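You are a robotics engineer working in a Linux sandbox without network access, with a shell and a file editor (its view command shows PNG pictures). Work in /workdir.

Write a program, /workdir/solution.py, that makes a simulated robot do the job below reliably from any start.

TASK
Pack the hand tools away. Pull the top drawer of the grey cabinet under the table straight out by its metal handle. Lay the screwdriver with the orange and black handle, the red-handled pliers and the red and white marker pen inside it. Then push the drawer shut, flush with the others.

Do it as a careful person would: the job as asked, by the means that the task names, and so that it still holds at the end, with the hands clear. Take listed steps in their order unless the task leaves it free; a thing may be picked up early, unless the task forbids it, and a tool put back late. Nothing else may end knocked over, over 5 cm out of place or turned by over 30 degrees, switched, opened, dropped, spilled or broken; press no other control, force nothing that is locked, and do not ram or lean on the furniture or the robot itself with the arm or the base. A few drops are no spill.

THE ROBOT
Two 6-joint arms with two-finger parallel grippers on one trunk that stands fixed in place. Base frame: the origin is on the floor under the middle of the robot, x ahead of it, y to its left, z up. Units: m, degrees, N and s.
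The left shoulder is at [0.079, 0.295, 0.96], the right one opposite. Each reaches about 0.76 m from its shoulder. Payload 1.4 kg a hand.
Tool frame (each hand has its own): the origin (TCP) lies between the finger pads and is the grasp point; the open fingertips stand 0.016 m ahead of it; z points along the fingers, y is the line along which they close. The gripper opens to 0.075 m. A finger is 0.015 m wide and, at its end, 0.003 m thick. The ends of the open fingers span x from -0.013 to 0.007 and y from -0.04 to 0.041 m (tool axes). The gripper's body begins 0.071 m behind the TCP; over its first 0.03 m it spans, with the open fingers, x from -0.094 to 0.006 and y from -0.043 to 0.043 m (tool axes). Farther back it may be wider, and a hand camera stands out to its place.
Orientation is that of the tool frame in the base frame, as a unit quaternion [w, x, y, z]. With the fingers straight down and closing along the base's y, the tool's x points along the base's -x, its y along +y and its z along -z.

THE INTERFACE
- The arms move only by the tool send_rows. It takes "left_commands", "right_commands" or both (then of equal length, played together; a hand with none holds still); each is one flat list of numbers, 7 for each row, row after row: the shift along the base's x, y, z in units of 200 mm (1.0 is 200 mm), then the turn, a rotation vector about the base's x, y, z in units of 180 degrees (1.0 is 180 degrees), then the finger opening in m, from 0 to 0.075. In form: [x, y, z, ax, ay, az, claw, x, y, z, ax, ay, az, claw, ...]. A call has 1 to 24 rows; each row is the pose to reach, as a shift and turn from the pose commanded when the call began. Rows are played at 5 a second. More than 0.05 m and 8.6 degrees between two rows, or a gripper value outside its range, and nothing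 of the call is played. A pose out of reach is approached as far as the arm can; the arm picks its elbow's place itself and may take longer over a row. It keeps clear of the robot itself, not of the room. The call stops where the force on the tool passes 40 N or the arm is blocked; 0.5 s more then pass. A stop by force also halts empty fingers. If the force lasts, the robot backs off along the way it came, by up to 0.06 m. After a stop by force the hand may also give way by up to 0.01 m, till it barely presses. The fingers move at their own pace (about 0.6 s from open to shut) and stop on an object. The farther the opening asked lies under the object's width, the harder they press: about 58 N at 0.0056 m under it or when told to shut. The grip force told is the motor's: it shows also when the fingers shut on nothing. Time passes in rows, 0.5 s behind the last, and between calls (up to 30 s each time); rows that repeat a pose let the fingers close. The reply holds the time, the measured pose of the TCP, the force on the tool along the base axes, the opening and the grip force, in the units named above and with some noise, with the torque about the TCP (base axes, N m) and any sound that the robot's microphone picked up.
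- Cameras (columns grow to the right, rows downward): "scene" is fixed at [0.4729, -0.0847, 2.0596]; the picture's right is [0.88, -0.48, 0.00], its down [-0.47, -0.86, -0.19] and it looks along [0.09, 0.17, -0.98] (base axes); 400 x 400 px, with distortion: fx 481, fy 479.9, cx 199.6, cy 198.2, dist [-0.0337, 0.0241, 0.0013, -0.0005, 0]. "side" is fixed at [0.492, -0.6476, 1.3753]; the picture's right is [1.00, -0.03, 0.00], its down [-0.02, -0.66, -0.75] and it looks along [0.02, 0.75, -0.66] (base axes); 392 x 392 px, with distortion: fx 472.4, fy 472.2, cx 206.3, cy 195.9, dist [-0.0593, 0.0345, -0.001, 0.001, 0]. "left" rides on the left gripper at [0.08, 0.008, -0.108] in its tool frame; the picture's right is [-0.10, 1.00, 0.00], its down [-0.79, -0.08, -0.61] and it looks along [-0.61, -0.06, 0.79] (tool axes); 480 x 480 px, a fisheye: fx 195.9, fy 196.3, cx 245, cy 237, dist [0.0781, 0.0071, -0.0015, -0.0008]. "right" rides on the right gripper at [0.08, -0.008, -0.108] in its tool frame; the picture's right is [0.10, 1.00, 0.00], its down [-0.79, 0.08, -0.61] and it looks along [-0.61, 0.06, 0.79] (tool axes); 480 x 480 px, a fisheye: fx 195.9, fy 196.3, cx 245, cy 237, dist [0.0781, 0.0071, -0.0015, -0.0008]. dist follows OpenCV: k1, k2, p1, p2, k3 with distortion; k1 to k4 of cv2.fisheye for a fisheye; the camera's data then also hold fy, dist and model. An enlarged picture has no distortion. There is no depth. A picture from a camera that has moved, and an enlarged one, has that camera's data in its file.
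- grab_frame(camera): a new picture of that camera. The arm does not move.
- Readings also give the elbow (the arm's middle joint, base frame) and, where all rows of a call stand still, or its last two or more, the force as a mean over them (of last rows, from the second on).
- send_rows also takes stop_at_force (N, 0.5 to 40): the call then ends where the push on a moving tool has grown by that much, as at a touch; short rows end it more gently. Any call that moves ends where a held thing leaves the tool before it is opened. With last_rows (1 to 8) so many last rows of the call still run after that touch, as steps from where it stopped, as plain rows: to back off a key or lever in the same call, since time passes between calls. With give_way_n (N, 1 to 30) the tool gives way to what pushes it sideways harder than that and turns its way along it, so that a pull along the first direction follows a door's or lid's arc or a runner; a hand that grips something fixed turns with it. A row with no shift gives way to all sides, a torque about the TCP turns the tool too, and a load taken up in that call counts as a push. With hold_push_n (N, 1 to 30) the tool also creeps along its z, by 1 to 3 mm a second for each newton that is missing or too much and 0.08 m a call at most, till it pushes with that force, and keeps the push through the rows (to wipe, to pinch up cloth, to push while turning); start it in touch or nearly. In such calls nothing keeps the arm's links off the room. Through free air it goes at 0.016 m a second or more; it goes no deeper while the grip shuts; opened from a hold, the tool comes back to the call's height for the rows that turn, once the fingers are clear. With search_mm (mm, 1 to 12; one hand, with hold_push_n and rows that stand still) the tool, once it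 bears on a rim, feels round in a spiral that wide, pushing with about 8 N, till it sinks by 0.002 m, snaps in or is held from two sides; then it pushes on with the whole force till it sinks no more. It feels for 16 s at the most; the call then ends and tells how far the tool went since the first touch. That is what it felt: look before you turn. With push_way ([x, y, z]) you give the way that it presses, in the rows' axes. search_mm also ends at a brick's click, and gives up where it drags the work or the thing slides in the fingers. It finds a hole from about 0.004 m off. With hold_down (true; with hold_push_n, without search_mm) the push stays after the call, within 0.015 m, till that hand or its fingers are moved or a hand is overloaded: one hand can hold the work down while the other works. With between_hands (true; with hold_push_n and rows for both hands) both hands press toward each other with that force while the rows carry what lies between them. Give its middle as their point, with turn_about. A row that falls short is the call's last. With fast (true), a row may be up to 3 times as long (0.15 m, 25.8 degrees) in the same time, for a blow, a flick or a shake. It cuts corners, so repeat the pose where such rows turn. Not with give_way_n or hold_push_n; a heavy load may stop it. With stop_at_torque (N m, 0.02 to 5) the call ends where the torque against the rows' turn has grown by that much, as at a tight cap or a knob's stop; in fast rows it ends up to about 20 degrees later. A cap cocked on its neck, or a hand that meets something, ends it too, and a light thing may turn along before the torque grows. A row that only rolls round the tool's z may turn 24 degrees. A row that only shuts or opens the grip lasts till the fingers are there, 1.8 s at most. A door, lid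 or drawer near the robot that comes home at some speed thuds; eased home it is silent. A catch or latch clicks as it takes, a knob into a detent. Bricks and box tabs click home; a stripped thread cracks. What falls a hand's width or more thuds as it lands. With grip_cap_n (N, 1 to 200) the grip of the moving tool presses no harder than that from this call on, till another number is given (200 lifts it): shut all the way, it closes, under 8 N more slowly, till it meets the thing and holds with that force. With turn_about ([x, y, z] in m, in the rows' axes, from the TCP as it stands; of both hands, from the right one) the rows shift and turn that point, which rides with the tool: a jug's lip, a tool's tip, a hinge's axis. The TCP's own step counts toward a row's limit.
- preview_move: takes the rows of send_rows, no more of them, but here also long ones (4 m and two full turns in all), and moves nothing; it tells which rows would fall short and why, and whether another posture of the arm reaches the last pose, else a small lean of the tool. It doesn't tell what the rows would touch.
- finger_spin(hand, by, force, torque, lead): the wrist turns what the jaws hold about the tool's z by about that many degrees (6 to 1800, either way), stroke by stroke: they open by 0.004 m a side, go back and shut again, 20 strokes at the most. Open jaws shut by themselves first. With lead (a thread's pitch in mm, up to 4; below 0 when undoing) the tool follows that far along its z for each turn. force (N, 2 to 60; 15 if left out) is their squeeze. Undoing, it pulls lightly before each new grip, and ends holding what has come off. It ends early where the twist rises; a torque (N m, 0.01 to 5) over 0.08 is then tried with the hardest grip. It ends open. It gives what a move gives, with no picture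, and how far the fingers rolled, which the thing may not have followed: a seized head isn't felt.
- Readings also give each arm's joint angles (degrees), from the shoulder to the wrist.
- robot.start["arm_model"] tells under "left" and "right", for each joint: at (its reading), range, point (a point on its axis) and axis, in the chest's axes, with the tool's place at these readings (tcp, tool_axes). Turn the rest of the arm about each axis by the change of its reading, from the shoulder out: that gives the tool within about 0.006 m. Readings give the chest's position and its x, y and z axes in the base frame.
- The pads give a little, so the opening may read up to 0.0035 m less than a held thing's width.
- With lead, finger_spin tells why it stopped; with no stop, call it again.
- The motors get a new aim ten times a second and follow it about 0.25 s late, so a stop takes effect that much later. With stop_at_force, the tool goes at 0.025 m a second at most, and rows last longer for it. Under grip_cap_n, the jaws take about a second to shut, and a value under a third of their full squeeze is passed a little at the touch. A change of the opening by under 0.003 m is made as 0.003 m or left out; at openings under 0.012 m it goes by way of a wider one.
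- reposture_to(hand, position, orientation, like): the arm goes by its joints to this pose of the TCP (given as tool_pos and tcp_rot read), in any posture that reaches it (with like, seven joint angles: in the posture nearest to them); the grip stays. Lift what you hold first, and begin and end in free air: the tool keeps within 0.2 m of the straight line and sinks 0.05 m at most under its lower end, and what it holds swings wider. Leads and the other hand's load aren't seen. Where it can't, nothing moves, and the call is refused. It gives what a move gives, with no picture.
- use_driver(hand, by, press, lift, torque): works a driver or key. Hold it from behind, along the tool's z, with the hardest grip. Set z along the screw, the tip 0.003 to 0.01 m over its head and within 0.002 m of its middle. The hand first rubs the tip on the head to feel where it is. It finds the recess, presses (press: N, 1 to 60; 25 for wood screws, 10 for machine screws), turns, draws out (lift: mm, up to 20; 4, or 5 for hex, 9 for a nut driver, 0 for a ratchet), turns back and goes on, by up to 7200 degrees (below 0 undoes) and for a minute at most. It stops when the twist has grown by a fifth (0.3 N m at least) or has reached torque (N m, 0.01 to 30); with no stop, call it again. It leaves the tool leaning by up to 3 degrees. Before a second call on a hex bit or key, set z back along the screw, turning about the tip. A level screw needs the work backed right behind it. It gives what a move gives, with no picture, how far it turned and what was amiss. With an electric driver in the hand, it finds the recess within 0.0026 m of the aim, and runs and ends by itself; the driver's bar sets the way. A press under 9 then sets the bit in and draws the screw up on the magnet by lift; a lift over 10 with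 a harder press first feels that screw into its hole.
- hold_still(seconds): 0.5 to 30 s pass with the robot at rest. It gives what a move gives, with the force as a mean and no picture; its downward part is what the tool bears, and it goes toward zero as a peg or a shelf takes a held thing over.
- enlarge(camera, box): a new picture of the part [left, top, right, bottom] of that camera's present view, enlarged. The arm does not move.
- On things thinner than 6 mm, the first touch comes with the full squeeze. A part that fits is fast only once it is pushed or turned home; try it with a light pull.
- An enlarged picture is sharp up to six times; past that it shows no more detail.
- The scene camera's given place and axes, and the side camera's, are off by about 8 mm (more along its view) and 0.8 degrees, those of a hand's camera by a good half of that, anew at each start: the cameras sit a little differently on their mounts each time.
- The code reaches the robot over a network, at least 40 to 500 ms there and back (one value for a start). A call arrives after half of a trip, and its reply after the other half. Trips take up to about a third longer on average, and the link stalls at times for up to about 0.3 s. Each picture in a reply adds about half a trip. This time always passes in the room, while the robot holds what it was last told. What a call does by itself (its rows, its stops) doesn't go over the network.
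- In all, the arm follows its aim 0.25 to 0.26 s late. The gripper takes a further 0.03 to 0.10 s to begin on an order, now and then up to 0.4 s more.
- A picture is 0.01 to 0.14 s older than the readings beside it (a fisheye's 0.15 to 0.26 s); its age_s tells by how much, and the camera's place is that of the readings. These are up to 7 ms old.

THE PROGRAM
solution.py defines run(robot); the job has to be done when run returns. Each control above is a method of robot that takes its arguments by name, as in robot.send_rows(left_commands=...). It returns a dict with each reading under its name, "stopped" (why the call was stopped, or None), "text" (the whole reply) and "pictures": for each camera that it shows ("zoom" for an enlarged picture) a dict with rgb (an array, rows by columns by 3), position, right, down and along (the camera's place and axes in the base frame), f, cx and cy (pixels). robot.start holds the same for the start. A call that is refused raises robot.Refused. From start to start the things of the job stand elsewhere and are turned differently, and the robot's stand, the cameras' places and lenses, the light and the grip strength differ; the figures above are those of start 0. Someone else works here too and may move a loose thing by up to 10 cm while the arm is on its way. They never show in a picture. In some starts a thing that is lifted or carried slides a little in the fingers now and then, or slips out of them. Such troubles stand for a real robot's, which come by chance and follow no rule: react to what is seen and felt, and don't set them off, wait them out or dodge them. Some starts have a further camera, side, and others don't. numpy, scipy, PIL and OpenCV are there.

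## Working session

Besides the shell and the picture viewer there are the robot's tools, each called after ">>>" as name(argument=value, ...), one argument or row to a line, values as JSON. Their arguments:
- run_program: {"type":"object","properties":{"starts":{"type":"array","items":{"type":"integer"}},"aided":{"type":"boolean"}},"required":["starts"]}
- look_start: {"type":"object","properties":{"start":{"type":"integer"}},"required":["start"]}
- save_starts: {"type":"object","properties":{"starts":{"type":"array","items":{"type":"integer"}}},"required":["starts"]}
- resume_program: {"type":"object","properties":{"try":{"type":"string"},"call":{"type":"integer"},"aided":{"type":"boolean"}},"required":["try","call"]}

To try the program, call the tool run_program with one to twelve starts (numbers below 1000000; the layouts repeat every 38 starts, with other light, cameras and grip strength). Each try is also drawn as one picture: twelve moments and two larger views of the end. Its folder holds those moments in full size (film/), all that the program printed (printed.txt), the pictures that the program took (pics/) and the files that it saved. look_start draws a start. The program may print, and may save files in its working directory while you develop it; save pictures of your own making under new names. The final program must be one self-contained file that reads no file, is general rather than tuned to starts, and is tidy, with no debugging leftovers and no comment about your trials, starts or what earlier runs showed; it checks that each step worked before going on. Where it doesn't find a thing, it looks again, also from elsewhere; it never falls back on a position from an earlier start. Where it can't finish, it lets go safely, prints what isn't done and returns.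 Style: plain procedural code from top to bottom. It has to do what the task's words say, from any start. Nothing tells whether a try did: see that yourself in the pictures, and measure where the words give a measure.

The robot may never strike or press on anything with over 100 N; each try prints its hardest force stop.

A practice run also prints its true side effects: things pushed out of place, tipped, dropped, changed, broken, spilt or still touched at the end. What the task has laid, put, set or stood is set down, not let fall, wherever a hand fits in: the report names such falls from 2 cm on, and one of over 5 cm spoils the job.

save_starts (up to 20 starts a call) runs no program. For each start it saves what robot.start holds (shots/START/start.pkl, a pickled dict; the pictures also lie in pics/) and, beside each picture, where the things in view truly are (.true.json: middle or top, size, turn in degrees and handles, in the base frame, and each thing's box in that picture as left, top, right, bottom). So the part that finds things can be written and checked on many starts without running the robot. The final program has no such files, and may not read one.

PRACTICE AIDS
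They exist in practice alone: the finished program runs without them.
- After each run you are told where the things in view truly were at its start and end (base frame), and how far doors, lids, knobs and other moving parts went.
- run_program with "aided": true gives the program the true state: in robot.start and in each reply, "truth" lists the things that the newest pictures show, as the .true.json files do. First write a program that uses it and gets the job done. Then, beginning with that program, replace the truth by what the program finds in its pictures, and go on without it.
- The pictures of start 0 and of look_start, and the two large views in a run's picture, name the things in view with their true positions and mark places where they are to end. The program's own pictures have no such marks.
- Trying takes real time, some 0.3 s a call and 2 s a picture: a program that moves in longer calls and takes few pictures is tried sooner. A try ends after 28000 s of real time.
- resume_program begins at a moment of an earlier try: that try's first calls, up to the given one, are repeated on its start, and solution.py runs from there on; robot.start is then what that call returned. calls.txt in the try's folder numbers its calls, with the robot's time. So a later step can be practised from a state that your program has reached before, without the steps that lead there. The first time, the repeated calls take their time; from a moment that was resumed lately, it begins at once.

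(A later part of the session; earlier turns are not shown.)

```bash
cd /workdir && cat src/a_head.py src/b_see.py src/b_see2.py
```

```text
"""Packs the screwdriver, the pliers and the marker pen into the cabinet's top drawer.

Lengths are in metres and angles in degrees. A tool's place is (x, y, yaw) of its middle. The
cabinet's frame has its origin on the floor under the shut top handle; its axes point out along
the runners, across the front, and up.
"""
from types import SimpleNamespace

import cv2
import numpy as np
from scipy import ndimage
from scipy.spatial import cKDTree
from scipy.spatial.transform import Rotation

UP = np.array([0.0, 0.0, 1.0])
SIDE = {"left": 1, "right": -1}

# Furniture.
TABLE_Z = 0.76
TABLE_LIP = 0.013        # the table's edge overhangs the shut handle by this
HANDLE_Z = 0.552
HANDLE_OUT = 0.042       # from a drawer's front to the middle of its bar
FRONT_THICK = 0.018
FRONT_HALF = 0.117
FRONT_TOP_Z = 0.598
DRAWER_PITCH = 0.096
DRAWER_TRAVEL = 0.315
DRAWER_HALF = 0.10
DRAWER_DEEP = 0.342
DRAWER_FLOOR_Z = 0.516
DRAWER_WALL_Z = 0.586

# Tools, drawn from above as strokes (x0, y0, x1, y1, half width, colour); x runs along the tool.
RED, ORANGE, WHITE = (165, 45, 45), (210, 115, 62), (205, 195, 185)
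BLACK, STEEL = (58, 52, 48), (135, 127, 118)
WOOD, DRAWER_GREY = (160, 128, 88), (48, 45, 41)
STROKES = {
    "screwdriver": [(-0.100, 0, -0.080, 0, 0.015, ORANGE), (-0.080, 0, -0.045, 0, 0.016, BLACK),
                    (-0.045, 0, -0.021, 0, 0.014, BLACK), (-0.021, 0, 0.002, 0, 0.012, ORANGE),
                    (0.002, 0, 0.101, 0, 0.003, STEEL)],
    "pliers": [(-0.086, 0.020, -0.025, 0.020, 0.007, RED), (-0.026, 0.020, 0.017, 0.014, 0.007, RED),
               (-0.086, -0.020, -0.025, -0.020, 0.007, RED), (-0.026, -0.020, 0.017, -0.014, 0.007, RED),
               (0.025, 0, 0.066, 0, 0.012, STEEL), (0.066, 0, 0.086, 0, 0.009, STEEL)],
    "marker": [(-0.0675, 0, -0.059, 0, 0.009, RED), (-0.059, 0, 0.018, 0, 0.009, WHITE),
               (0.018, 0, 0.0675, 0, 0.009, RED)],
}
HALF_HEIGHT = {"screwdriver": 0.016, "pliers": 0.008, "marker": 0.009}
ANCHOR = {"screwdriver": (-0.01, 0), "pliers": (-0.03, 0.02), "marker": (0.04, 0)}    # a red or orange spot
HINGE_X = {"pliers": 0.036}
SURE_MATCH = {"screwdriver": 0.58, "pliers": 0.55, "marker": 0.73}    # beyond what other things on a table score
TINT_WEIGHTS = np.float32([1, 1, 0.3])

# Where a tool may be gripped: (x, y, width, finger opening, cost).
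GRIP_SPOTS = {
    "screwdriver": [(-0.05, 0, 0.031, 0.07, 0.0), (-0.035, 0, 0.028, 0.07, 0.1), (-0.065, 0, 0.031, 0.07, 0.2)],
    "pliers": [(-0.005, 0, 0.048, 0.075, 0.0), (-0.03, 0, 0.054, 0.075, 0.5)]
    + [(x, side * y, 0.015, 0.04, cost) for side in (-1, 1)
       for x, y, cost in ((-0.015, 0.0185, 1.0), (-0.04, 0.02, 1.3), (-0.065, 0.02, 2.0))],
    "marker": [(x, 0, 0.018, 0.055, (x / 0.04) ** 2) for x in np.linspace(-0.054, 0.054, 9)],
}
LANES = {"screwdriver": 0.045, "pliers": 0.035, "marker": 0.0}    # wished distance from the drawer's middle
RELAY_COST = 3.0
LET_GO = 0.012           # the fingers open by this much to let go

# An arm's joints are its swing, shoulder and elbow, and its wrist's pitch, yaw and roll.
ARM_BASE = np.array([0.06, 0.3, 0.96])
SHOULDER_OUT, UPPER_ARM, ELBOW_OFFSET, FOREARM, WRIST = 0.02, 0.264, 0.06, 0.245, 0.074
WRIST_TO_TCP = np.array([0.044, 0.0, 0.1663])
LONGEST_CHORD = 0.509    # from shoulder to wrist, with the elbow still bent
LOWEST = np.array([-140, -60, 2, -86, -86, -116])
HIGHEST = np.array([140, 116, 172, 86, 86, 116])
PARKED = {"left": (80, 15, 90, 75, 0, 0), "right": (-40, 15, 90, 75, 0, 0)}
FINGERS_DOWN = np.diag([-1.0, 1.0, -1.0, 1.0])
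FINGERTIP = 0.016
SAG = 0.008              # an outstretched hand hangs this much lower than it reads

# A hand's shape, as balls (x, y, z, radius) in its tool frame; a finger's y counts from its pad.
FINGER_BALLS = np.array([(0, 0.004, -0.003, 0.006), (-0.022, 0.006, -0.018, 0.008), (-0.003, 0.009, -0.025, 0.009),
                         (-0.006, 0.014, -0.052, 0.014), (-0.048, 0.009, -0.042, 0.01), (-0.086, 0.004, -0.054, 0.009)])
BODY_BALLS = np.array([(x, y, -0.076, 0.015) for x in (-0.083, -0.005) for y in (-0.032, 0.032)]
                      + [(-0.044, 0, -0.11, 0.03), (-0.044, 0, -0.166, 0.035), (0.04, 0, -0.11, 0.01),
                         (0.08, 0, -0.11, 0.016)])
ROBOT_BOXES = np.array([[(-0.1, -0.445, 0.775), (0.18, 0.445, 0.895)], [(-0.1, -0.1, 0.0), (0.1, 0.1, 0.8)]])
FINGER_OUTLINE = np.array([(0.006, 0.0192, -0.04), (0.006, 0.0074, -0.012), (0.006, 0.0024, 0.016),
                           (0.006, 0.0007, 0.016), (-0.007, 0.0007, 0.016), (-0.0336, 0.0007, -0.02)])
FINGER_ROOT = np.array([(0.006, 0.029, -0.055), (-0.03, 0.029, -0.07), (-0.094, 0, -0.05)])

SLOW, STEADY, BRISK = 0.012, 0.02, 0.032    # metres to a row
CARRY_HEIGHT = 0.085
HIGH_LOOK, LOW_LOOK = 0.13, 0.05


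# ---------------------------------------------------------------- seeing

def project(pic, points):
    """Pixels (column, row) of points in the base frame; far off the picture if out of view."""
    rays = np.asarray(points, float) - pic["position"]
    x, y, z = rays @ pic["right"], rays @ pic["down"], rays @ pic["along"]
    k = pic.get("dist", np.zeros(5))
    radius = np.hypot(x, y) + 1e-12
    angle = np.arctan2(radius, z)
    if pic.get("model") == "fisheye":
        seen = angle < 1.08
        scale = angle * np.polyval([k[3], k[2], k[1], k[0], 1], angle ** 2) / radius
        a, b = x * scale, y * scale
    else:
        seen = angle < 1.0
        x, y = x / np.maximum(z, 1e-3), y / np.maximum(z, 1e-3)
        r2 = x * x + y * y
        scale = np.polyval([k[4], k[1], k[0], 1], r2)
        a = x * scale + 2 * k[2] * x * y + k[3] * (r2 + 2 * x * x)
        b = y * scale + 2 * k[3] * x * y + k[2] * (r2 + 2 * y * y)
    pixels = np.stack([pic["f"] * a + pic["cx"], pic.get("fy", pic["f"]) * b + pic["cy"]], -1)
    return np.where(seen[..., None], pixels, -1e4)


def sample(image, pixels):
    """Values of an image at a two-dimensional array of pixels; zero outside it."""
    return cv2.remap(image, np.float32(pixels), None, cv2.INTER_LINEAR)


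def tints(rgb):
    """Redness, yellowness and brightness, on scales that a change of light only shifts."""
    red, green, blue = np.moveaxis(np.log(np.float32(rgb) + 10), -1, 0)
    return np.stack([red - green, green - blue, green], -1)


def level_view(pic, middle, half, z, cell):
    """The picture's tints, redrawn on a square of the level plane at height z."""
    steps = np.arange(-half, half, cell)
    x, y = np.meshgrid(middle[0] + steps, middle[1] + steps)
    pixels = project(pic, np.stack([x, y, np.full_like(x, z)], -1))
    rgb = cv2.GaussianBlur(np.float32(pic["rgb"]), (0, 0), 0.5)
    shown = np.float32(pic.get("shown", np.ones(rgb.shape[:2])))
    return SimpleNamespace(colour=tints(sample(rgb, pixels)), seen=np.float32(sample(shown, pixels) > 0.99),
                           corner=np.asarray(middle[:2]) - half, cell=cell, xy=np.stack([x, y], -1))


def climb(score, start, spread, count=300, rounds=6):
    """Maximises a vectorised score near start by ever narrower random sampling."""
    rng = np.random.default_rng(0)
    best, mean, cov = start, start, np.diag(np.square(spread))
    for _ in range(rounds):
        trials = np.vstack([best, rng.multivariate_normal(mean, cov, count)])
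        scores = score(trials)
        elite = trials[np.argsort(-scores)[:20 + count // 75]]
        best, mean, cov = elite[0], elite.mean(0), 1.3 * np.cov(elite.T)
    return best, scores.max()


def placed(points, places):
    """Points in a tool's own plane, moved to each of the places (x, y, yaw)."""
    places = np.atleast_2d(places)
    turn = np.exp(1j * np.radians(places[:, 2:3]))
    moved = (points[..., 0] + 1j * points[..., 1]) * turn + places[:, :1] + 1j * places[:, 1:2]
    return np.stack([moved.real, moved.imag], -1)


def splayed(name, points, splay):
    """Points of a hinged tool after each of its handles has swung out by a slope."""
    arm = np.sign(points[:, 1:2]) * np.maximum(HINGE_X.get(name, -1) - points[:, :1], 0)
    return points + np.clip(splay, 0, 0.3) * arm * np.eye(points.shape[1])[1]


def tool_pattern(name, ground, cell, rim):
    """Points on a tool and on a rim of ground around it, with the tints expected there."""
    x, y = np.meshgrid(np.arange(-60, 61) * cell, np.arange(-30, 31) * cell)
    rgb = np.zeros(x.shape + (3,))
    for grow in (rim, 0.0):
        for x0, y0, x1, y1, half, colour in STROKES[name]:
            run = complex(x1 - x0, y1 - y0)
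            local = (x - x0 + 1j * (y - y0)) * abs(run) / run
            inside = (abs(local.real - abs(run) / 2) < abs(run) / 2 + grow) & (abs(local.imag) < half + grow)
            rgb[inside] = ground if grow else colour
    drawn = rgb[..., 0] > 0
    return np.stack([x[drawn], y[drawn]], -1), tints(rgb[drawn])


def matcher(view, expected):
    """A function that correlates the view with the expected tints, for each of many sets of points."""
    colour, expected = (view.colour - expected.mean(0)) * TINT_WEIGHTS, (expected - expected.mean(0)) * TINT_WEIGHTS
    planes = [plane * view.seen for plane in (1, (colour ** 2).sum(-1), *cv2.split(colour))]
    power = (expected ** 2).sum(1)

    def likeness(points):
        pixels = np.float32((points - view.corner) / view.cell)
        seen, squares, *found = [sample(plane, pixels) for plane in planes]
        count = seen.sum(1) + 1e-3
        mean, wanted = np.sum(found, -1) / count, expected.T @ seen.T / count
        both = sum(plane @ tint for plane, tint in zip(found, expected.T)) / count - (mean * wanted).sum(0)
        own = squares.sum(1) / count - (mean ** 2).sum(0) + 0.003
        ideal = seen @ power / count - (wanted ** 2).sum(0) + 1e-5
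        share = seen.mean(1) * np.minimum(1, ideal / power.mean())
        return both / np.sqrt(own * ideal) * np.minimum(1, 0.3 + 0.85 * share)

    return likeness


def find_tool(pic, name, near, within, turned=180):
    """The best match for a tool that lies on the level of the frame near, within a distance and a turn of it."""
    middle, surface_z, heading = near[:2, 3], near[2, 3], np.degrees(np.arctan2(near[1, 0], near[0, 0]))
    view = level_view(pic, middle, within + 0.12, surface_z + 1.2 * HALF_HEIGHT[name], 0.002)
    ground = WOOD if surface_z > FRONT_TOP_Z else DRAWER_GREY
    redness = cv2.GaussianBlur(view.colour[..., 0], (0, 0), 1.2)
    redness = (ndimage.white_tophat(redness, 21) * view.seen)[::2, ::2].ravel()
    seeds = view.xy[::2, ::2].reshape(-1, 2)[np.argsort(-redness)[:1200]]

    points, expected = tool_pattern(name, ground, 0.0066, 0.012)
    likeness, starts, scores = matcher(view, expected), [], []
    for splay in (0, 0.12, 0.24) if name in HINGE_X else (0,):
        for yaw in heading + np.arange(-turned, turned, 6):
            outline = placed(splayed(name, np.vstack([ANCHOR[name], points]), splay), [0, 0, yaw])[0]
            middles = seeds - outline[0]
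            starts.append(np.c_[middles, np.tile([yaw, 1, 1, splay], (len(seeds), 1))])
            scores.append(likeness(middles[:, None] + outline[1:]) * (np.linalg.norm(middles - middle, axis=1) < within))
    starts, scores = np.vstack(starts), np.hstack(scores)

    points, expected = tool_pattern(name, ground, 0.002, 0.01)
    likeness = matcher(view, expected)

    def fit(trials):
        """Scores trials of x, y, yaw, scale in length, scale in width and splay."""
        shapes = splayed(name, points, trials[:, 5:, None]) * trials[:, None, 3:5]
        return likeness(placed(shapes, trials)) - ((trials[:, 3:5] - 1) ** 2).sum(1)

    results = []
    for _ in range(3):
        start = starts[scores.argmax()]
        results.append(climb(fit, start, [0.004, 0.004, 3, 0.04, 0.04, 0.03], count=120))
        alike = np.cos(np.radians(starts[:, 2] - start[2])) > 0.8
        scores[alike & (np.linalg.norm(starts[:, :2] - start[:2], axis=1) < 0.025)] = -1
    (x, y, yaw, _, _, splay), score = max(results, key=lambda result: result[1])
    return SimpleNamespace(name=name, place=pose_of(x, y, surface_z, yaw), splay=splay, score=score)


def find_table_edge(pic):
    """The table's edge that faces the robot: its direction from the base, and its distance."""
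    view = level_view(pic, (0.45, 0.1), 0.6, TABLE_Z, 0.003)
    wood = np.float32(view.colour[..., 0] + view.colour[..., 1] > 0.12) * view.seen
    light = view.colour[..., 2] - 2 * view.colour[..., 0]
    away, along = np.meshgrid(np.arange(0.22, 0.6, 0.003), np.arange(-0.6, 0.6, 0.006))
    best = (0.0, None, None)
    for heading in np.arange(-80, 80, 0.5):
        pixels = (placed(np.stack([away, along], -1), [0, 0, heading]) - view.corner) / view.cell
        level, wooden = sample(light, pixels), sample(wood, pixels)
        steps = np.clip(level[:, 2:] - level[:, :-2], -0.2, 0.2) * wooden[:, 2:] * wooden[:, :-2]
        length = steps.sum(0) * 0.006 / 0.2
        if length.max() > best[0]:
            best = (length.max(), heading, away[0, length.argmax() + 1])
    return best


def moved(pose, points):
    """Points given in a frame, or in each of many frames, expressed outside it."""
    return np.asarray(points) @ np.swapaxes(pose[..., :3, :3], -1, -2) + pose[..., None, :3, 3]


def pose_of(x, y, z, yaw=0.0, lean=0.0, pitch=0.0):
    """Frames as 4 x 4 matrices, turned about z by yaw, about x by lean and about y against pitch."""
    x, y, z, yaw, lean, pitch = np.broadcast_arrays(x, y, z, yaw, lean, pitch)
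    turns = Rotation.from_euler("ZXY", np.stack([yaw, lean, -pitch], -1).reshape(-1, 3), degrees=True)
    poses = np.zeros(x.shape + (4, 4))
    poses[..., :3, :3] = turns.as_matrix().reshape(x.shape + (3, 3))
    poses[..., 3] = np.stack([x, y, z, np.ones(x.shape)], -1)
    return poses


def find_cabinet(pic, tcp, guess, leeway):
    """Fits the seams round the drawer fronts. Gives the cabinet's frame and the share of seams seen.

    The hand's true tilt differs from its reading, so the fit may also turn the view about the TCP.
    """
    cell, seam_z = 0.0015, FRONT_TOP_Z - DRAWER_PITCH * np.arange(5)
    level = [(-HANDLE_OUT, y, z) for y in np.linspace(-0.92, 0.92, 14) * FRONT_HALF for z in seam_z]
    upright = [(-HANDLE_OUT, y, z) for y in (-FRONT_HALF, FRONT_HALF) for z in np.arange(0.25, 0.59, 0.008)]
    eye, pivot = moved(np.linalg.inv(guess), [pic["position"], tcp])
    y, z = np.meshgrid(np.arange(-0.45, 0.45, cell), np.arange(0, 0.75, cell))
    pixels = project(pic, moved(guess, np.stack([np.full_like(y, -HANDLE_OUT), y, z], -1)))
    flat = np.log(sample(cv2.GaussianBlur(np.float32(pic["rgb"]).mean(2), (0, 0), 0.7), pixels) + 12)
    seams = [ndimage.black_tophat(ndimage.uniform_filter(flat, along), along[::-1]) for along in ((1, 13), (13, 1))]
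    spread = np.r_[3, 3, 3, leeway]

    def darkness(maps, trials):
        turns = Rotation.from_rotvec(trials[:, :3], degrees=True).as_matrix()
        found = []
        for points, dark in zip((level, upright), maps):
            rays = (points + trials[:, None, 3:] - pivot) @ turns + pivot - eye
            hits = eye[1:] + rays[..., 1:] * (-HANDLE_OUT - eye[0]) / rays[..., :1]
            found.append(sample(dark, (hits + [0.45, 0]) / cell))
        return np.hstack(found)

    fits = [np.r_[np.zeros(4), across, 0] for across in np.linspace(-2, 2, 5) * leeway[1]]
    for blur, scale in ((9, 1), (4, 0.4), (1.2, 0.15)):
        maps = [cv2.GaussianBlur(np.clip(dark - 0.02, 0, 0.08), (0, 0), blur) * (2 + blur) for dark in seams]
        results = [climb(lambda trials: darkness(maps, trials).mean(1) - 0.001 * ((trials / spread) ** 2).sum(1),
                         fit, scale * np.minimum(spread, [3, 3, 3, 0.025, 0.04, 0.01]), rounds=10) for fit in fits]
        fits = [fit for fit, _ in results]
    best = max(results, key=lambda result: result[1])[0]
    return guess @ pose_of(*best[3:]), (darkness(seams, best[None]) > 0.04).mean()


def find_mount(pic, pose, gap):
    """How far a hand's camera sits from its given place, in the tool frame, told by the dark fingers' outline.

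    Also gives the contrast along that outline, which says how far to trust it.
    """
    edge = ndimage.zoom(FINGER_OUTLINE, (6, 1), order=1, mode="nearest") + [0, gap / 2, 0]
    edges = moved(pose, [edge, edge[::-1] * [1, -1, 1]])
    runs = np.diff(project(pic, edges), axis=1).reshape(-1, 2)
    lengths = np.linalg.norm(runs, axis=1)
    inward = 1.5 * runs[:, ::-1] * [1, -1] / lengths[:, None]
    middles = (edges[:, 1:] + edges[:, :-1]).reshape(-1, 3) / 2
    light = np.log(cv2.GaussianBlur(np.float32(pic["rgb"][..., 0]), (0, 0), 1.0) + 10)

    def contrast(trials):
        pixels = project(pic, middles - (trials @ pose[:3, :3].T)[:, None])
        steps = np.clip(sample(light, pixels - inward) - sample(light, pixels + inward), -0.5, 0.7)
        return np.average(steps, axis=1, weights=lengths)

    return climb(contrast, np.zeros(3), [0.004, 0.003, 0.005], count=600)
```

```bash
cd /workdir && cat src/c_arm.py src/d_plan.py
```

```text
# ---------------------------------------------------------------- the arms' geometry

def joints_for(hand, poses):
    """Joint angles that come nearest to the poses of a hand, and whether they reach them."""
    x, y, z = np.moveaxis(poses[..., :3, :3], -1, 0)
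    wrist = poses[..., :3, 3] - poses[..., :3, :3] @ WRIST_TO_TCP - ARM_BASE * [1, SIDE[hand], 1]
    swing = np.arctan2(wrist[..., 1], wrist[..., 0])
    cos, sin = np.cos(swing), np.sin(swing)
    dip = np.pi - np.arctan2(z[..., 0] * cos + z[..., 1] * sin, -z[..., 2])
    out = np.hypot(wrist[..., 0], wrist[..., 1]) - SHOULDER_OUT - WRIST * np.sin(dip)
    up = wrist[..., 2] - WRIST * np.cos(dip)
    chord, lower = np.clip(np.hypot(out, up), 0.05, LONGEST_CHORD), np.hypot(FOREARM, ELBOW_OFFSET)
    shoulder = np.arctan2(out, up) - np.arccos((UPPER_ARM ** 2 + chord ** 2 - lower ** 2) / (2 * UPPER_ARM * chord))
    elbow = np.arccos((chord ** 2 - UPPER_ARM ** 2 - lower ** 2) / (2 * UPPER_ARM * lower))
    elbow = elbow + np.arctan2(ELBOW_OFFSET, FOREARM)
    normal = np.stack([-np.cos(dip) * cos, -np.cos(dip) * sin, np.sin(dip)], -1)
    yaw = np.arcsin(np.clip(z[..., 1] * cos - z[..., 0] * sin, -1, 1))
    roll = np.arctan2((y * normal).sum(-1), -(x * normal).sum(-1))
    joints = np.degrees(np.stack([swing, shoulder, elbow, dip - shoulder - elbow, yaw, roll], -1))
    allowed = np.clip(joints, LOWEST, HIGHEST)
    return allowed, (allowed == joints).all(-1) & (chord == np.hypot(out, up))


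def arm_at(hand, joints):
    """The hand's poses at these joint angles, and the middles of balls along the arm."""
    swing, shoulder, elbow, pitch, yaw, roll = np.moveaxis(np.radians(joints), -1, 0)[..., None]
    out = np.cos(swing) * [1, 0, 0] + np.sin(swing) * [0, 1, 0]
    sideways = np.cross(UP, out)

    def way(dip):
        return out * np.sin(dip) + UP * np.cos(dip)

    bend = ARM_BASE * [1, SIDE[hand], 1] + SHOULDER_OUT * out + UPPER_ARM * way(shoulder)
    knuckle = bend + ELBOW_OFFSET * way(shoulder + elbow - np.pi / 2)
    cuff = knuckle + FOREARM * way(shoulder + elbow)
    ahead, normal = way(shoulder + elbow + pitch), way(shoulder + elbow + pitch - np.pi / 2)
    wrist, beside = cuff + WRIST * ahead, sideways * np.cos(yaw) - ahead * np.sin(yaw)
    poses = np.tile(np.eye(4), out.shape[:-1] + (1, 1))
    poses[..., :3, 0] = beside * np.sin(roll) - normal * np.cos(roll)
    poses[..., :3, 1] = beside * np.cos(roll) + normal * np.sin(roll)
    poses[..., :3, 2] = ahead * np.cos(yaw) + sideways * np.sin(yaw)
    poses[..., :3, 3] = wrist + poses[..., :3, :3] @ WRIST_TO_TCP
    forearm = [start + share * (cuff - start) for start in (bend, knuckle) for share in (0, 0.35, 0.6, 0.8)]
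    return poses, np.stack(forearm + [cuff, wrist + 0.062 * normal], -2)


def pose_at(hand, joints):
    return arm_at(hand, joints)[0]


def finger_balls(opening, side):
    return (FINGER_BALLS + [0, opening / 2, 0, 0]) * [1, side, 1, 1]


def tool_balls(name):
    """A tool's shape as balls in its own frame, whose origin lies on the surface under it."""
    balls = []
    for x0, y0, x1, y1, half, _ in STROKES[name]:
        inset = min(half, (x1 - x0) / 2)
        for x, y in np.linspace((x0 + inset, y0), (x1 - inset, y1), 1 + int((x1 - x0) / 0.03)):
            balls.append((x, y, HALF_HEIGHT[name], half))
    return np.array(balls)


def load_balls(name):
    """The room that a held tool may take up, since it never sits quite where it was meant to."""
    balls = tool_balls(name)
    ends = [balls[side * balls[:, 0] == (side * balls[:, 0]).max()] + [side * 0.02, 0, 0, 0] for side in (-1, 1)]
    return np.vstack([balls, *ends])


def furniture_boxes(pulled):
    """The table, the cabinet and its drawer as boxes (low corner, high corner) in the cabinet's frame."""
    front, wall = pulled - HANDLE_OUT, DRAWER_HALF + 0.01
    return np.array([[(-2, -2, TABLE_Z - 0.03), (TABLE_LIP, 2, TABLE_Z)],
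                     [(-2, -wall, 0), (front, wall, DRAWER_FLOOR_Z)],
                     [(-2, -2, FRONT_TOP_Z), (-HANDLE_OUT, 2, TABLE_Z - 0.03)],
                     [(-2, DRAWER_HALF, 0), (front, wall, DRAWER_WALL_Z)],
                     [(-2, -wall, 0), (front, -DRAWER_HALF, DRAWER_WALL_Z)],
                     [(front - FRONT_THICK, -FRONT_HALF, 0), (front, FRONT_HALF, FRONT_TOP_Z)],
                     [(-2, -wall, 0), (front - FRONT_THICK - DRAWER_DEEP, wall, DRAWER_WALL_Z)]])


def box_distance(points, boxes):
    """Distance of points to the nearest box; below zero inside one."""
    nearest, coordinates = np.inf, np.moveaxis(points, -1, 0).reshape(3, -1)
    for low, high in boxes[..., None]:
        outside = np.maximum(low - coordinates, coordinates - high)
        nearest = np.minimum(nearest, np.sqrt((np.maximum(outside, 0) ** 2).sum(0)) + np.minimum(outside.max(0), 0))
    return nearest.reshape(points.shape[:-1])


def body_balls(hand, joints, opening, load=()):
    """Middles and radii of the balls of an arm, its hand and the hand's load."""
    poses, arm = arm_at(hand, joints)
    own = np.vstack([finger_balls(opening, 1), finger_balls(opening, -1), BODY_BALLS, *load])
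    return np.concatenate([moved(poses, own[:, :3]), arm], -2), np.r_[own[:, 3], np.full(arm.shape[-2], 0.034)]


def in_cabinet(job, points):
    """Points of the base frame, expressed in the cabinet's frame."""
    return (points - job.cabinet[:3, 3]) @ job.cabinet[:3, :3]


def clearance(job, middles, radii):
    """Free room between each ball and the furniture or the robot's trunk."""
    furniture = box_distance(in_cabinet(job, middles), furniture_boxes(job.pulled))
    return np.minimum(furniture, box_distance(middles, ROBOT_BOXES)) - radii


def crowding(room, wished):
    """A cost that grows as the room around the balls falls short of the wished room."""
    return (np.maximum(1 - room / wished, 0) ** 2).sum(-1)


# ---------------------------------------------------------------- planning

def grid(*axes):
    """Every combination of the given values, as one flat array for each axis."""
    return [axis.ravel() for axis in np.meshgrid(*axes)]


def clutter_room(job, middles, radii):
    """Free room between each ball and the loose things that are not being handled."""
    return np.minimum(job.clutter.query(middles, distance_upper_bound=0.07)[0], 1) - radii


def strain(job, hand, poses, opening):
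    """The cost of putting a hand at each pose; infinite where it cannot go."""
    joints, reached = joints_for(hand, poses)
    joints, costs = joints[reached], np.full(len(poses), np.inf)
    balls = body_balls(hand, joints, opening)
    room = clearance(job, *balls)
    below_table = poses[reached, 2, 3] < TABLE_Z
    costs[reached] = (np.where(room.min(-1) > 0.001, crowding(room, 0.02), np.inf)
                      + 6 * crowding(room[:, 2 * len(FINGER_BALLS):], 0.028) * below_table
                      + crowding(clutter_room(job, *balls), 0.012)
                      + 0.5 * crowding(np.minimum(joints - LOWEST, HIGHEST - joints), 12)
                      + 2 * crowding(joints[:, 2:3], 65))
    return costs


def possible_grips(job, tool, place):
    """All ways in which either hand can grip a tool that lies at a place, the cheapest first.

    A grip's hold is the hand's pose in the tool's frame. Its laying is the same for setting down:
    pliers that are held by one handle go with the other one raised, so that they do not swing open.
    """
    spots, half = np.array(GRIP_SPOTS[tool.name]), HALF_HEIGHT[tool.name]
    edges = [splayed(tool.name, spots[:, :2] + spots[:, 2:3] * [0, side], tool.splay)[:, 1] for side in (-0.5, 0.5)]
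    spots[:, 1], spots[:, 2] = np.mean(edges, axis=0), edges[1] - edges[0]
    spots[:, 4] += [job.lost_grips.count((tool.name, index)) for index in range(len(spots))]
    index, flip, lean, pitch = grid(range(len(spots)), (0, 180), range(-40, 41, 5), range(-20, 46, 5))
    x, y, width, opening, costs = spots[index].T
    holds = pose_of(x, y, half, flip, lean, pitch) @ FINGERS_DOWN
    rise_x, rise_y, rise_z = np.abs(holds[:, 2, :3]).T
    holds = holds @ pose_of(0, 0, (half - 0.0055 * rise_x - width / 2 * rise_y) / rise_z - FINGERTIP)
    layings = pose_of(x, y, half, 0, -12 * np.sign(y.round(3))) @ pose_of(-x, -y, -half) @ holds
    uneven = width * rise_y / half
    costs += (pitch / 45) ** 2 + 2.5 * uneven ** 2 + 0.5 * uneven
    costs[(uneven > 1.35) | (opening - width < 0.02)] = np.inf
    grips = []
    for hand in SIDE:
        total = costs.copy()
        for value in set(opening):
            total[opening == value] += strain(job, hand, place @ holds[opening == value], value)
        grips += [SimpleNamespace(hand=hand, hold=holds[i], laying=layings[i], width=width[i], opening=opening[i],
                                  cost=total[i], spot=index[i], key=(hand, flip[i], index[i], lean[i], pitch[i]))
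                  for i in np.flatnonzero(np.isfinite(total))]
    return sorted(grips, key=lambda grip: grip.cost)


def resting_places(job, name, relay):
    """Where a tool may be laid, and the cost of each: in the drawer or, as a relay, on the table before it."""
    balls = load_balls(name)
    out, across, yaw = grid(np.arange(0, 0.2, 0.02), np.linspace(-0.05, 0.05, 11), range(0, 360, 15))
    places = pose_of(out, across, DRAWER_FLOOR_Z, yaw)
    middles = moved(places, balls[:, :3])
    room = box_distance(middles, furniture_boxes(job.pulled)[2:]) - balls[:, 3]
    fits = (room.min(1) > 0.008) & (middles[..., 0].min(1) > -HANDLE_OUT)
    costs = crowding(room, 0.03) + 4 * out + ((abs(across) - LANES[name]) / 0.03) ** 2 * (LANES[name] > 0)
    costs += 60 * LANES[name] * np.sin(np.radians(yaw)) ** 2

    def cramped(spots):
        return crowding(clutter_room(job, moved(spots, balls[:, :3]), balls[:, 3]), 0.015)

    places = job.cabinet @ places[fits]
    costs = costs[fits] + cramped(places)
    if not relay:
        return places, costs
    out, across, yaw = grid((-0.07, -0.1, -0.14), np.arange(-0.3, 0.16, 0.03), (-15, 0, 15, 165, 180, 195))
    stops = job.cabinet @ pose_of(out, across, TABLE_Z, yaw)
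    stretch = np.linalg.norm(stops[:, :2, 3] - ARM_BASE[:2] * [1, SIDE["right"]], axis=1)
    stop_costs = costs.min() + RELAY_COST + 20 * (stretch - stretch.min()) + cramped(stops)
    return np.vstack([places, stops]), np.r_[costs, stop_costs]


def plan_transfer(job, tool, relay, former=None):
    """The cheapest grip together with a goal at which to lay the tool, or None if it is out of reach.

    Distances are seen only roughly, so a tool that seems just too far is taken to lie a little nearer.
    """
    goals, goal_costs = resting_places(job, tool.name, relay)
    best, least = None, np.inf
    for nearer in (0, 0.015, 0.03, 0.045, 0.06):
        for grip in possible_grips(job, tool, shifted(tool.place, -nearer * tool.place[:3, 3] * [1, 1, 0])):
            changes = 0 if former is None else sum(a != b for a, b in zip(grip.key, former.key))
            totals = grip.cost + 0.3 * changes + goal_costs
            hopeful = totals < least
            if hopeful.any():
                totals[hopeful] += strain(job, grip.hand, goals[hopeful] @ grip.laying, grip.width + LET_GO)
            if totals.min() < least:
                best, least = grip, totals.min()
                best.goal, best.total = goals[totals.argmin()], least
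        if best is not None:
            break
    return best
```

```bash
cd /workdir && cat src/e_move.py src/f_job.py
```

```text
# ---------------------------------------------------------------- moving

def read_pose(job, hand):
    pose = pose_of(*job.reading[f"{hand}_tool_pos"])
    pose[:3, :3] = Rotation.from_quat(np.roll(job.reading[f"{hand}_tcp_rot"], -1)).as_matrix()
    return pose


def tcp_of(job, hand):
    return np.array(job.reading[f"{hand}_tool_pos"])


def gap_of(job, hand):
    return job.reading[f"{hand}_finger_gap"]


def support(job, hand):
    """The upward force on a hand."""
    return job.reading[f"{hand}_force"][2]


def holding(job, hand):
    return job.opening[hand] == 0 and gap_of(job, hand) > 0.004


def shifted(pose, shift):
    return pose_of(*shift) @ pose


def turn_between(start, end):
    """Rotation vector, in degrees about the base's axes, from one pose to another."""
    return Rotation.from_matrix(end[..., :3, :3] @ np.swapaxes(start[..., :3, :3], -1, -2)).as_rotvec(degrees=True)


def evened(hand, path, step):
    """A path of joint angles, spaced anew so that the hand goes at most a step or 6 degrees at a time."""
    poses = pose_at(hand, path)
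    lengths = np.maximum(np.linalg.norm(np.diff(poses[:, :3, 3], axis=0), axis=1) / step,
                         np.linalg.norm(turn_between(poses[:-1], poses[1:]), axis=1) / 6)
    gone = np.r_[0, np.cumsum(lengths + 1e-9)]
    marks = np.linspace(0, gone[-1], int(gone[-1]) + 2)
    return np.stack([np.interp(marks, gone, joint) for joint in path.T], -1)


def play(job, hand, path, step, rest=0, **options):
    """Takes a hand along a path of joint angles and lets it rest for some rows. False if it was stopped."""
    poses = pose_at(hand, np.vstack([evened(hand, path, step)[1:]] + [path[-1]] * rest))
    for part in np.split(poses, range(24, len(poses), 24)):
        rows = np.c_[(part - job.aim[hand])[:, :3, 3] / 0.2, turn_between(job.aim[hand], part) / 180,
                     np.full(len(part), job.opening[hand])]
        job.reading = job.robot.send_rows(**{f"{hand}_commands": rows.ravel().tolist()}, **options)
        if job.reading["stopped"] or "out of reach" in job.reading["text"]:
            job.aim[hand] = read_pose(job, hand)
            return False
        job.aim[hand] = part[-1]
    return True


def straight_path(hand, start, end):
    """Joint angles along a straight line, the hand turning the way round that its wrist allows."""
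    shares, turn, paths = np.linspace(0, 1, 40)[:, None], turn_between(start, end), []
    angle = np.linalg.norm(turn)
    for way_round in [turn, turn * (1 - 360 / angle)] if angle > 60 else [turn]:
        poses = start + shares[..., None] * (end - start)
        poses[:, :3, :3] = Rotation.from_rotvec(shares * way_round, degrees=True).as_matrix() @ start[:3, :3]
        paths.append(joints_for(hand, poses)[0])
    return min(paths, key=lambda path: abs(np.diff(path, axis=0)).max())


def reach(job, hand, pose, step=SLOW, **options):
    return play(job, hand, straight_path(hand, job.aim[hand], pose), step, **options)


def nudge(job, hand, shift, **options):
    return reach(job, hand, shifted(job.aim[hand], shift), **options)


def set_fingers(job, hand, opening, **options):
    job.opening[hand] = min(opening, 0.075)
    return reach(job, hand, job.aim[hand], rest=5, **options)


def settle(job, hand, pose):
    """Goes to a pose, and aims past it for as long as friction keeps the hand off it."""
    reach(job, hand, pose)
    for _ in range(3):
        miss = pose[:3, 3] - tcp_of(job, hand)
        if np.linalg.norm(miss) > 0.003:
            nudge(job, hand, np.clip(miss, -0.005, 0.005))


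def cleared(job, hand, path, load):
    """Bends a path of joint angles away from whatever it passes closely, leaving its ends in place."""
    path = evened(hand, path, 0.012)
    index = np.arange(len(path))[:, None]
    freedom = np.minimum(1, np.minimum(index, index[::-1]) / 5)
    probes = np.vstack([np.zeros(6), 0.2 * np.eye(6)])
    for _ in range(60):
        costs = crowding(clearance(job, *body_balls(hand, path[:, None] + probes, job.opening[hand], load)), 0.03)
        slope = np.clip((costs[:, 1:] - costs[:, :1]) / 0.2, -1, 1)
        path = np.clip(path - 0.5 * freedom * ndimage.gaussian_filter1d(slope * freedom, 2, axis=0), LOWEST, HIGHEST)
        path = joints_for(hand, pose_at(hand, path))[0]
    room = clearance(job, *body_balls(hand, path, job.opening[hand], load)).min(1)
    if room.min() < min(0, room[0], room[-1]) - 0.005:
        raise RuntimeError(f"the {hand} arm has no clear way")
    return path


def follow(job, hand, path, step, load=()):
    """Goes along a cleared path, and on again if stopped on the way. Ends early if the load is lost."""
    for _ in range(3):
        path = cleared(job, hand, path, load)
        if play(job, hand, path, step) or (load and not holding(job, hand)):
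            return
        now = joints_for(hand, job.aim[hand])[0]
        ahead = min(abs(path - now).max(1).argmin() + 4, len(path) - 1)
        path = np.vstack([np.linspace(now, path[ahead], 20), path[ahead:]])
    raise RuntimeError(f"the {hand} arm is blocked")


def travel(job, hand, *poses):
    """Swings an empty hand through the poses by its joints."""
    corners = joints_for(hand, np.array([job.aim[hand], *poses]))[0]
    follow(job, hand, np.vstack([np.linspace(start, end, 60) for start, end in zip(corners, corners[1:])]), BRISK)


def carry(job, hand, load, *poses):
    """Takes a loaded hand through the poses along straight lines."""
    legs = [straight_path(hand, start, end) for start, end in zip([job.aim[hand], *poses], poses)]
    follow(job, hand, np.vstack(legs), STEADY, [load])


def park(job, hand):
    """Takes a hand to its own side, out of the other's way and out of the cameras' view."""
    pose = pose_at(hand, PARKED[hand])
    if not np.allclose(job.aim[hand], pose, atol=0.005):
        travel(job, hand, shifted(job.aim[hand], UP * np.clip(0.9 - job.aim[hand][2, 3], 0, 0.1)), pose)


def feel_down(job, hand, goal, way):
    """Lowers a hand along a way through the goal until it bears on something.

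    The force readings are much friction, so a touch is told mainly by the hand's no longer sinking.
    Gives the height over the goal at which it came to rest.
    """
    drift = (job.aim[hand][:3, 3] - tcp_of(job, hand)) * [0.7, 0.7, 0]
    reach(job, hand, shifted(goal, drift - 0.025 * way))
    stalls = 0
    for _ in range(16):
        if "forearm" in job.reading["text"]:    # it has met the table's edge
            goal, stalls = shifted(goal, 0.015 * job.cabinet[:3, 0]), 0
            nudge(job, hand, 0.015 * job.cabinet[:3, 0])
        miss = goal[:3, 3] - tcp_of(job, hand)
        steering = np.clip(0.6 * (miss - way * miss[2] / way[2]), -0.004, 0.004)
        before = tcp_of(job, hand)[2]
        nudge(job, hand, -0.005 * UP if stalls else 0.005 * way / -way[2] + steering)
        stalls = stalls + 1 if before - tcp_of(job, hand)[2] < 0.002 else 0
        if stalls >= (2 if before - goal[2, 3] < 0.012 else 4) or (stalls and support(job, hand) > 9):
            break
    return tcp_of(job, hand)[2] - goal[2, 3]


def bear_lightly(job, hand):
    """Makes a hand that is in touch press firmly enough to stay down, yet leave its fingers free to slide."""
    for _ in range(5):
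        if not 4.5 < support(job, hand) < 8.5:
            nudge(job, hand, 0.003 * np.sign(support(job, hand) - 6) * UP)


# ---------------------------------------------------------------- looking

def look(job, camera):
    """A new picture. That of a hand's camera is corrected for its mount and tells which pixels the hand hides."""
    if camera not in SIDE:
        return job.robot.grab_frame(camera=camera)["pictures"][camera]
    job.reading = job.robot.hold_still(seconds=0.5)
    pic = dict(job.robot.grab_frame(camera=camera)["pictures"][camera])
    pose, gap = read_pose(job, camera), gap_of(job, camera)
    job.mount[camera] = max(job.mount[camera], find_mount(pic, pose, gap), key=lambda mount: mount[1])
    pic["position"] = pic["position"] + pose[:3, :3] @ job.mount[camera][0]
    shown = np.ones(pic["rgb"].shape[:2], np.uint8)
    for side in (-1, 1):
        finger = (np.vstack([FINGER_OUTLINE, FINGER_ROOT]) + [0, gap / 2, 0]) * [1, side, 1]
        pixels = np.int32(project(pic, moved(pose, finger)))
        cv2.fillConvexPoly(shown, cv2.convexHull(pixels), 0)
        shown[pixels[-1, 1] - 20:] = 0
    pic["shown"] = cv2.erode(shown, np.ones((9, 9), np.uint8))
    return pic


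def views_of_table(job):
    """Pictures of the table: first from the fixed cameras, then from the left hand swung over it."""
    for hand in SIDE:
        park(job, hand)
    for camera in ("scene", "side"):
        if camera in job.robot.start["pictures"]:
            yield look(job, camera)
    job.opening["left"] = 0.075
    for swing in (45, 5, -35):
        travel(job, "left", pose_at("left", (swing, 35, 55, 80, 0, 0)))
        yield look(job, "left")


def note_clutter(job, pic, tool):
    """Notes what else lies on the table, as points of another colour than the wood. Wide things count as taller."""
    view = level_view(pic, tool.place[:2, 3], 0.6, TABLE_Z + 0.008, 0.004)
    points = np.dstack([view.xy, np.full(view.seen.shape, TABLE_Z + 0.012)])
    on_table = (view.seen > 0) & (in_cabinet(job, points)[..., 0] < -0.03)
    hue = view.colour[..., :2]
    odd = on_table & (np.linalg.norm(hue - np.median(hue[on_table], axis=0), axis=-1) > 0.16)
    balls = splayed(tool.name, tool_balls(tool.name), tool.splay)
    for middle, radius in zip(moved(tool.place, balls[:, :3]), balls[:, 3]):
        odd &= np.linalg.norm(points - middle, axis=-1) > radius + 0.018
    low, tall = [points[ndimage.binary_opening(odd, np.ones((size, size)))] for size in (2, 7)]
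    job.table_things = np.vstack([low, tall + 0.02 * UP])


def mind_clutter(job):
    """Sets what the hands keep clear of: the things on the table and the tools already packed."""
    laid = [moved(place, np.insert(tool_pattern(name, WOOD, 0.004, 0.0)[0], 2, HALF_HEIGHT[name], axis=1))
            for name, place in job.packed.items()]
    job.clutter = cKDTree(np.vstack([job.table_things, *laid]))


def seek_on_table(job, name):
    for pic in views_of_table(job):
        tool = find_tool(pic, name, job.cabinet @ pose_of(-0.25, -0.2, TABLE_Z), 0.55)
        if tool.score > SURE_MATCH[name] and in_cabinet(job, tool.place[:3, 3])[0] < TABLE_LIP + 0.015:
            note_clutter(job, pic, tool)
            return tool
    return None


def seek_in_drawer(job, name):
    """Looks for a tool in the open drawer with the right hand's camera, if need be from two places."""
    park(job, "left")
    job.opening["right"] = 0.075
    for out, z, yaw in ((0.08, 0.78, 180), (0.1, 0.7, 215)):
        travel(job, "right", job.cabinet @ pose_of(out, 0, z, yaw, 0, 10) @ FINGERS_DOWN)
        tool = find_tool(look(job, "right"), name, job.cabinet @ pose_of(0.06, 0, DRAWER_FLOOR_Z), 0.18)
        if tool.score > 0.6:
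            return tool
    return None


# ---------------------------------------------------------------- the drawer

def handle_pose(job, pulled):
    """The right hand's pose on the bar: slanted under the table while the drawer is in, upright when out."""
    lean, pitch = np.interp(pulled, (0, 0.1, 0.3), (52, 32, 10)), np.interp(pulled, (0, 0.3), (0, -18))
    return job.cabinet @ pose_of(pulled, 0, job.handle_z, 90, lean, pitch) @ FINGERS_DOWN


def hand_out(job):
    """How far out from the shut handle the right hand is."""
    return in_cabinet(job, tcp_of(job, "right"))[0]


def sight_cabinet(job, leeway):
    """Corrects the cabinet's frame by what the right hand's camera sees. False if that is no cabinet."""
    cabinet, share = find_cabinet(look(job, "right"), tcp_of(job, "right"), job.cabinet, leeway)
    if share > 0.5:
        job.cabinet, job.handle_z = shifted(cabinet, -cabinet[2, 3] * UP), HANDLE_Z + cabinet[2, 3]
    return share > 0.5


def locate_cabinet(job):
    """Finds the table's edge from above, and then the cabinet under it with the right hand's camera."""
    for pic in views_of_table(job):
        length, heading, distance = find_table_edge(pic)
        for along in (0.0, 0.2, -0.15) if length > 0.15 else ():
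            edge = pose_of(distance / np.cos(np.radians(heading)), 0, 0, heading + 180)
            job.cabinet = edge @ pose_of(-TABLE_LIP, along, 0)
            travel(job, "right", job.cabinet @ pose_of(0.17, 0.04, 0.63, 90, 30) @ FINGERS_DOWN)
            if sight_cabinet(job, (0.025, 0.08, 0.008)):
                return
    raise RuntimeError("the cabinet was not found")


def slide_along(job, poses):
    return play(job, "right", joints_for("right", np.array([job.aim["right"], *poses]))[0], SLOW)


def on_bar(job):
    return 0.007 < gap_of(job, "right") < 0.018


def open_drawer(job):
    """Grips the top drawer's bar and pulls it straight out, taking hold anew if the bar is missed or lost."""
    for attempt in range(4):
        job.opening["right"] = 0.045
        travel(job, "right", handle_pose(job, job.pulled) @ pose_of(0, 0, -0.045 - 0.015 * attempt))
        if job.pulled < 0.01 and not sight_cabinet(job, (0.012, 0.012, 0.008)):
            continue
        settle(job, "right", handle_pose(job, job.pulled))
        set_fingers(job, "right", 0.0, grip_cap_n=15)
        if on_bar(job):
            lead = (job.aim["right"] - handle_pose(job, job.pulled))[:3, 3]
            slide_along(job, shifted(handle_pose(job, np.linspace(job.pulled, DRAWER_TRAVEL + 0.005, 40)), lead))
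            job.pulled = hand_out(job)
        opened = on_bar(job) and job.pulled > 0.25
        set_fingers(job, "right", 0.04, grip_cap_n=200)
        reach(job, "right", job.aim["right"] @ pose_of(0, 0, -0.045))
        if opened:
            return
    raise RuntimeError("the drawer could not be pulled out")


def push_home(job):
    """Pushes on in small steps. True once the catch clicks, or the hand stalls where the other fronts are."""
    stalls, clicked = 0, job.reading.get("heard") == "click"
    for _ in range(20):
        before = hand_out(job)
        nudge(job, "right", -0.005 * job.cabinet[:3, 0], step=0.003)
        stalls = stalls + 1 if before - hand_out(job) < 0.002 else 0
        clicked |= job.reading.get("heard") == "click"
        if stalls >= (2 if clicked else 4):
            break
    return clicked or hand_out(job) < -0.023


def shut_drawer(job):
    """Pushes the drawer's front in with shut fingers, over its bar."""
    park(job, "left")
    job.opening["right"] = 0.0
    outs = np.linspace(DRAWER_TRAVEL - 0.015, -0.01, 40)
    aside = job.cabinet[:3, 1]
    poses = shifted(handle_pose(job, outs), (*0.07 * aside[:2], np.interp(outs, (0.1, 0.25), (0.02, 0.03))))
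    travel(job, "right", shifted(poses[0], 0.08 * aside + 0.04 * UP))
    settle(job, "right", poses[0])
    slide_along(job, poses)
    shut = push_home(job)
    job.pulled = 0.0 if shut else hand_out(job) + 0.03
    nudge(job, "right", 0.08 * job.cabinet[:3, 0] + 0.03 * UP)
    return shut


# ---------------------------------------------------------------- the tools

def way_down(pose):
    """The steepest way down that keeps a thing between the fingers."""
    way = pose[:3, 1] * pose[2, 1] - UP
    return way / np.linalg.norm(way)


def approach(job, tool, relay):
    """Brings a hand over a tool, correcting the tool's place by its camera. Gives the plan once that holds."""
    plan = None
    for height in (HIGH_LOOK, LOW_LOOK) * 3:
        mind_clutter(job)
        plan = plan_transfer(job, tool, relay, plan)
        if plan is None:
            raise RuntimeError(f"the {tool.name} is out of reach")
        park(job, "left" if plan.hand == "right" else "right")
        job.opening[plan.hand] = 0.075
        travel(job, plan.hand, shifted(tool.place @ plan.hold, -height * way_down(tool.place @ plan.hold)))
        pic = look(job, plan.hand)
        pic["position"] -= SAG * UP
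        seen = find_tool(pic, tool.name, tool.place, 0.15, 60)
        if seen.score < 0.53:
            return None
        shift = (seen.place - tool.place)[:3, 3]
        along, across, _ = shift @ tool.place[:3, :3]
        steady = abs(along) < 0.04 and abs(across) < 0.015 and abs(turn_between(tool.place, seen.place)[2]) < 8
        if height == LOW_LOOK and steady:
            tool.place = seen.place @ pose_of(-along, 0, 0)    # a low, slanting view tells little about distance
            return plan
        if np.linalg.norm(shift) < 0.035:    # the cameras disagree this much about the tool's neighbours, too
            job.table_things += shift
        tool.place, tool.splay = seen.place, seen.splay
    return None


def pick_up(job, tool, plan):
    """Closes the fingers on a tool, their tips kept on the table. If they miss it, they open and rise again."""
    hand, pose = plan.hand, tool.place @ plan.hold
    way, rise, spare = way_down(pose), pose[2, 1], (plan.opening - plan.width) / 2
    set_fingers(job, hand, plan.opening)
    if feel_down(job, hand, pose @ pose_of(0, spare * np.clip(rise, -0.45, 0.45), 0), way) < 0.025:
        for opening in np.linspace(plan.opening, plan.width + 0.004, 4)[1:]:
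            bear_lightly(job, hand)
            job.opening[hand] = opening
            nudge(job, hand, way * spare * abs(rise) / 3)
        bear_lightly(job, hand)
        set_fingers(job, hand, 0.0)
        if abs(gap_of(job, hand) - plan.width) < 0.01:
            return True
    set_fingers(job, hand, plan.opening)
    reach(job, hand, shifted(pose, -LOW_LOOK * way))
    return False


def way_to_goal(job, plan, load):
    """The hand's poses from carrying height down to just over the goal; for the drawer, round the table's edge."""
    if plan.goal[2, 3] > FRONT_TOP_Z:
        return [shifted(plan.goal @ plan.laying, height * UP) for height in (CARRY_HEIGHT, CARRY_HEIGHT, 0.05)]
    pose = np.linalg.inv(job.cabinet) @ plan.goal @ plan.laying
    balls = np.vstack([BODY_BALLS, load])
    out = max(0, TABLE_LIP + 0.03 - (moved(pose, balls[:, :3])[:, 0] - balls[:, 3]).min())
    high = TABLE_Z + CARRY_HEIGHT - DRAWER_FLOOR_Z
    shifts = [(-0.05 - pose[0, 3], 0, high), (out, 0, high), (out, 0, 0.13), (0, 0, 0.04)]
    return [job.cabinet @ shifted(pose, shift) for shift in shifts]


def set_down(job, hand, pose):
    """Lowers the held tool until it bears, lets go and draws the fingers off. False if it was lost before."""
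    feel_down(job, hand, pose, -UP)
    held = holding(job, hand)
    nudge(job, hand, 0.006 * UP)
    set_fingers(job, hand, gap_of(job, hand) + LET_GO)
    nudge(job, hand, -0.05 * way_down(pose))
    return held


def lay_down(job, tool, plan):
    """Carries the held tool to its goal, over table and drawer only. False if it slipped out on the way."""
    hand, load = plan.hand, load_balls(tool.name)
    load[:, :3] = moved(np.linalg.inv(plan.hold), load[:, :3])
    way = way_to_goal(job, plan, load)
    carry(job, hand, load, shifted(tool.place @ plan.laying, CARRY_HEIGHT * UP), *way)
    laid = holding(job, hand) and set_down(job, hand, plan.goal @ plan.laying)
    if job.aim[hand][2, 3] < TABLE_Z:
        travel(job, hand, *[pose for pose in way[:0:-1] if pose[2, 3] > job.aim[hand][2, 3]])
    return laid


def pack_tool(job, name):
    """Brings one tool from the table into the drawer, starting afresh whenever it has moved or slipped."""
    relay, left_at = True, None
    for _ in range(8):
        tool = seek_on_table(job, name)
        if tool is None:
            break
        plan, left_at = approach(job, tool, relay), None
        if plan is None:
            continue
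        if not (pick_up(job, tool, plan) and lay_down(job, tool, plan)):
            job.lost_grips.append((name, plan.spot))
        elif plan.goal[2, 3] > FRONT_TOP_Z:
            relay = False
        else:
            left_at = plan.goal
            if seek_in_drawer(job, name):
                break
    if left_at is None:
        fallen = None if tool else seek_in_drawer(job, name)
        if fallen is None:
            raise RuntimeError(f"the {name} could not be {'picked up' if tool else 'found'}")
        left_at = fallen.place
    job.packed[name] = left_at


def let_go(job):
    """Sets down whatever the hands hold, right under them, and takes them out of the way."""
    for hand in SIDE:
        try:
            if holding(job, hand):
                out, _, z = in_cabinet(job, job.aim[hand][:3, 3])
                surface_z = TABLE_Z if out < TABLE_LIP and z > TABLE_Z - 0.03 else DRAWER_FLOOR_Z
                set_down(job, hand, shifted(job.aim[hand], (surface_z + FINGERTIP - z) * UP))
            park(job, hand)
        except (RuntimeError, job.robot.Refused) as trouble:
            print(f"The {hand} hand could not be taken away: {trouble}.")


def run(robot):
    job = SimpleNamespace(robot=robot, reading=robot.start, cabinet=pose_of(0, 0, 0, 180), handle_z=HANDLE_Z,
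                          pulled=0.0, packed={}, lost_grips=[], opening={hand: 0.075 for hand in SIDE},
                          mount={hand: (np.zeros(3), 0.42) for hand in SIDE})
    job.aim = {hand: read_pose(job, hand) for hand in SIDE}
    try:
        locate_cabinet(job)
        open_drawer(job)
        for name in STROKES:
            try:
                pack_tool(job, name)
            except RuntimeError as trouble:
                print(f"Trouble: {trouble}.")
                let_go(job)
        shut_drawer(job)
    except (RuntimeError, robot.Refused) as trouble:
        print(f"Stopped: {trouble}.")
    let_go(job)
    undone = [f"the {name} is not in the drawer" for name in STROKES if name not in job.packed]
    undone += ["the drawer is not shut"] if job.pulled > 0 else []
    print(f"Not done: {'; '.join(undone)}." if undone else "The three tools are in the drawer, and it is shut.")
```

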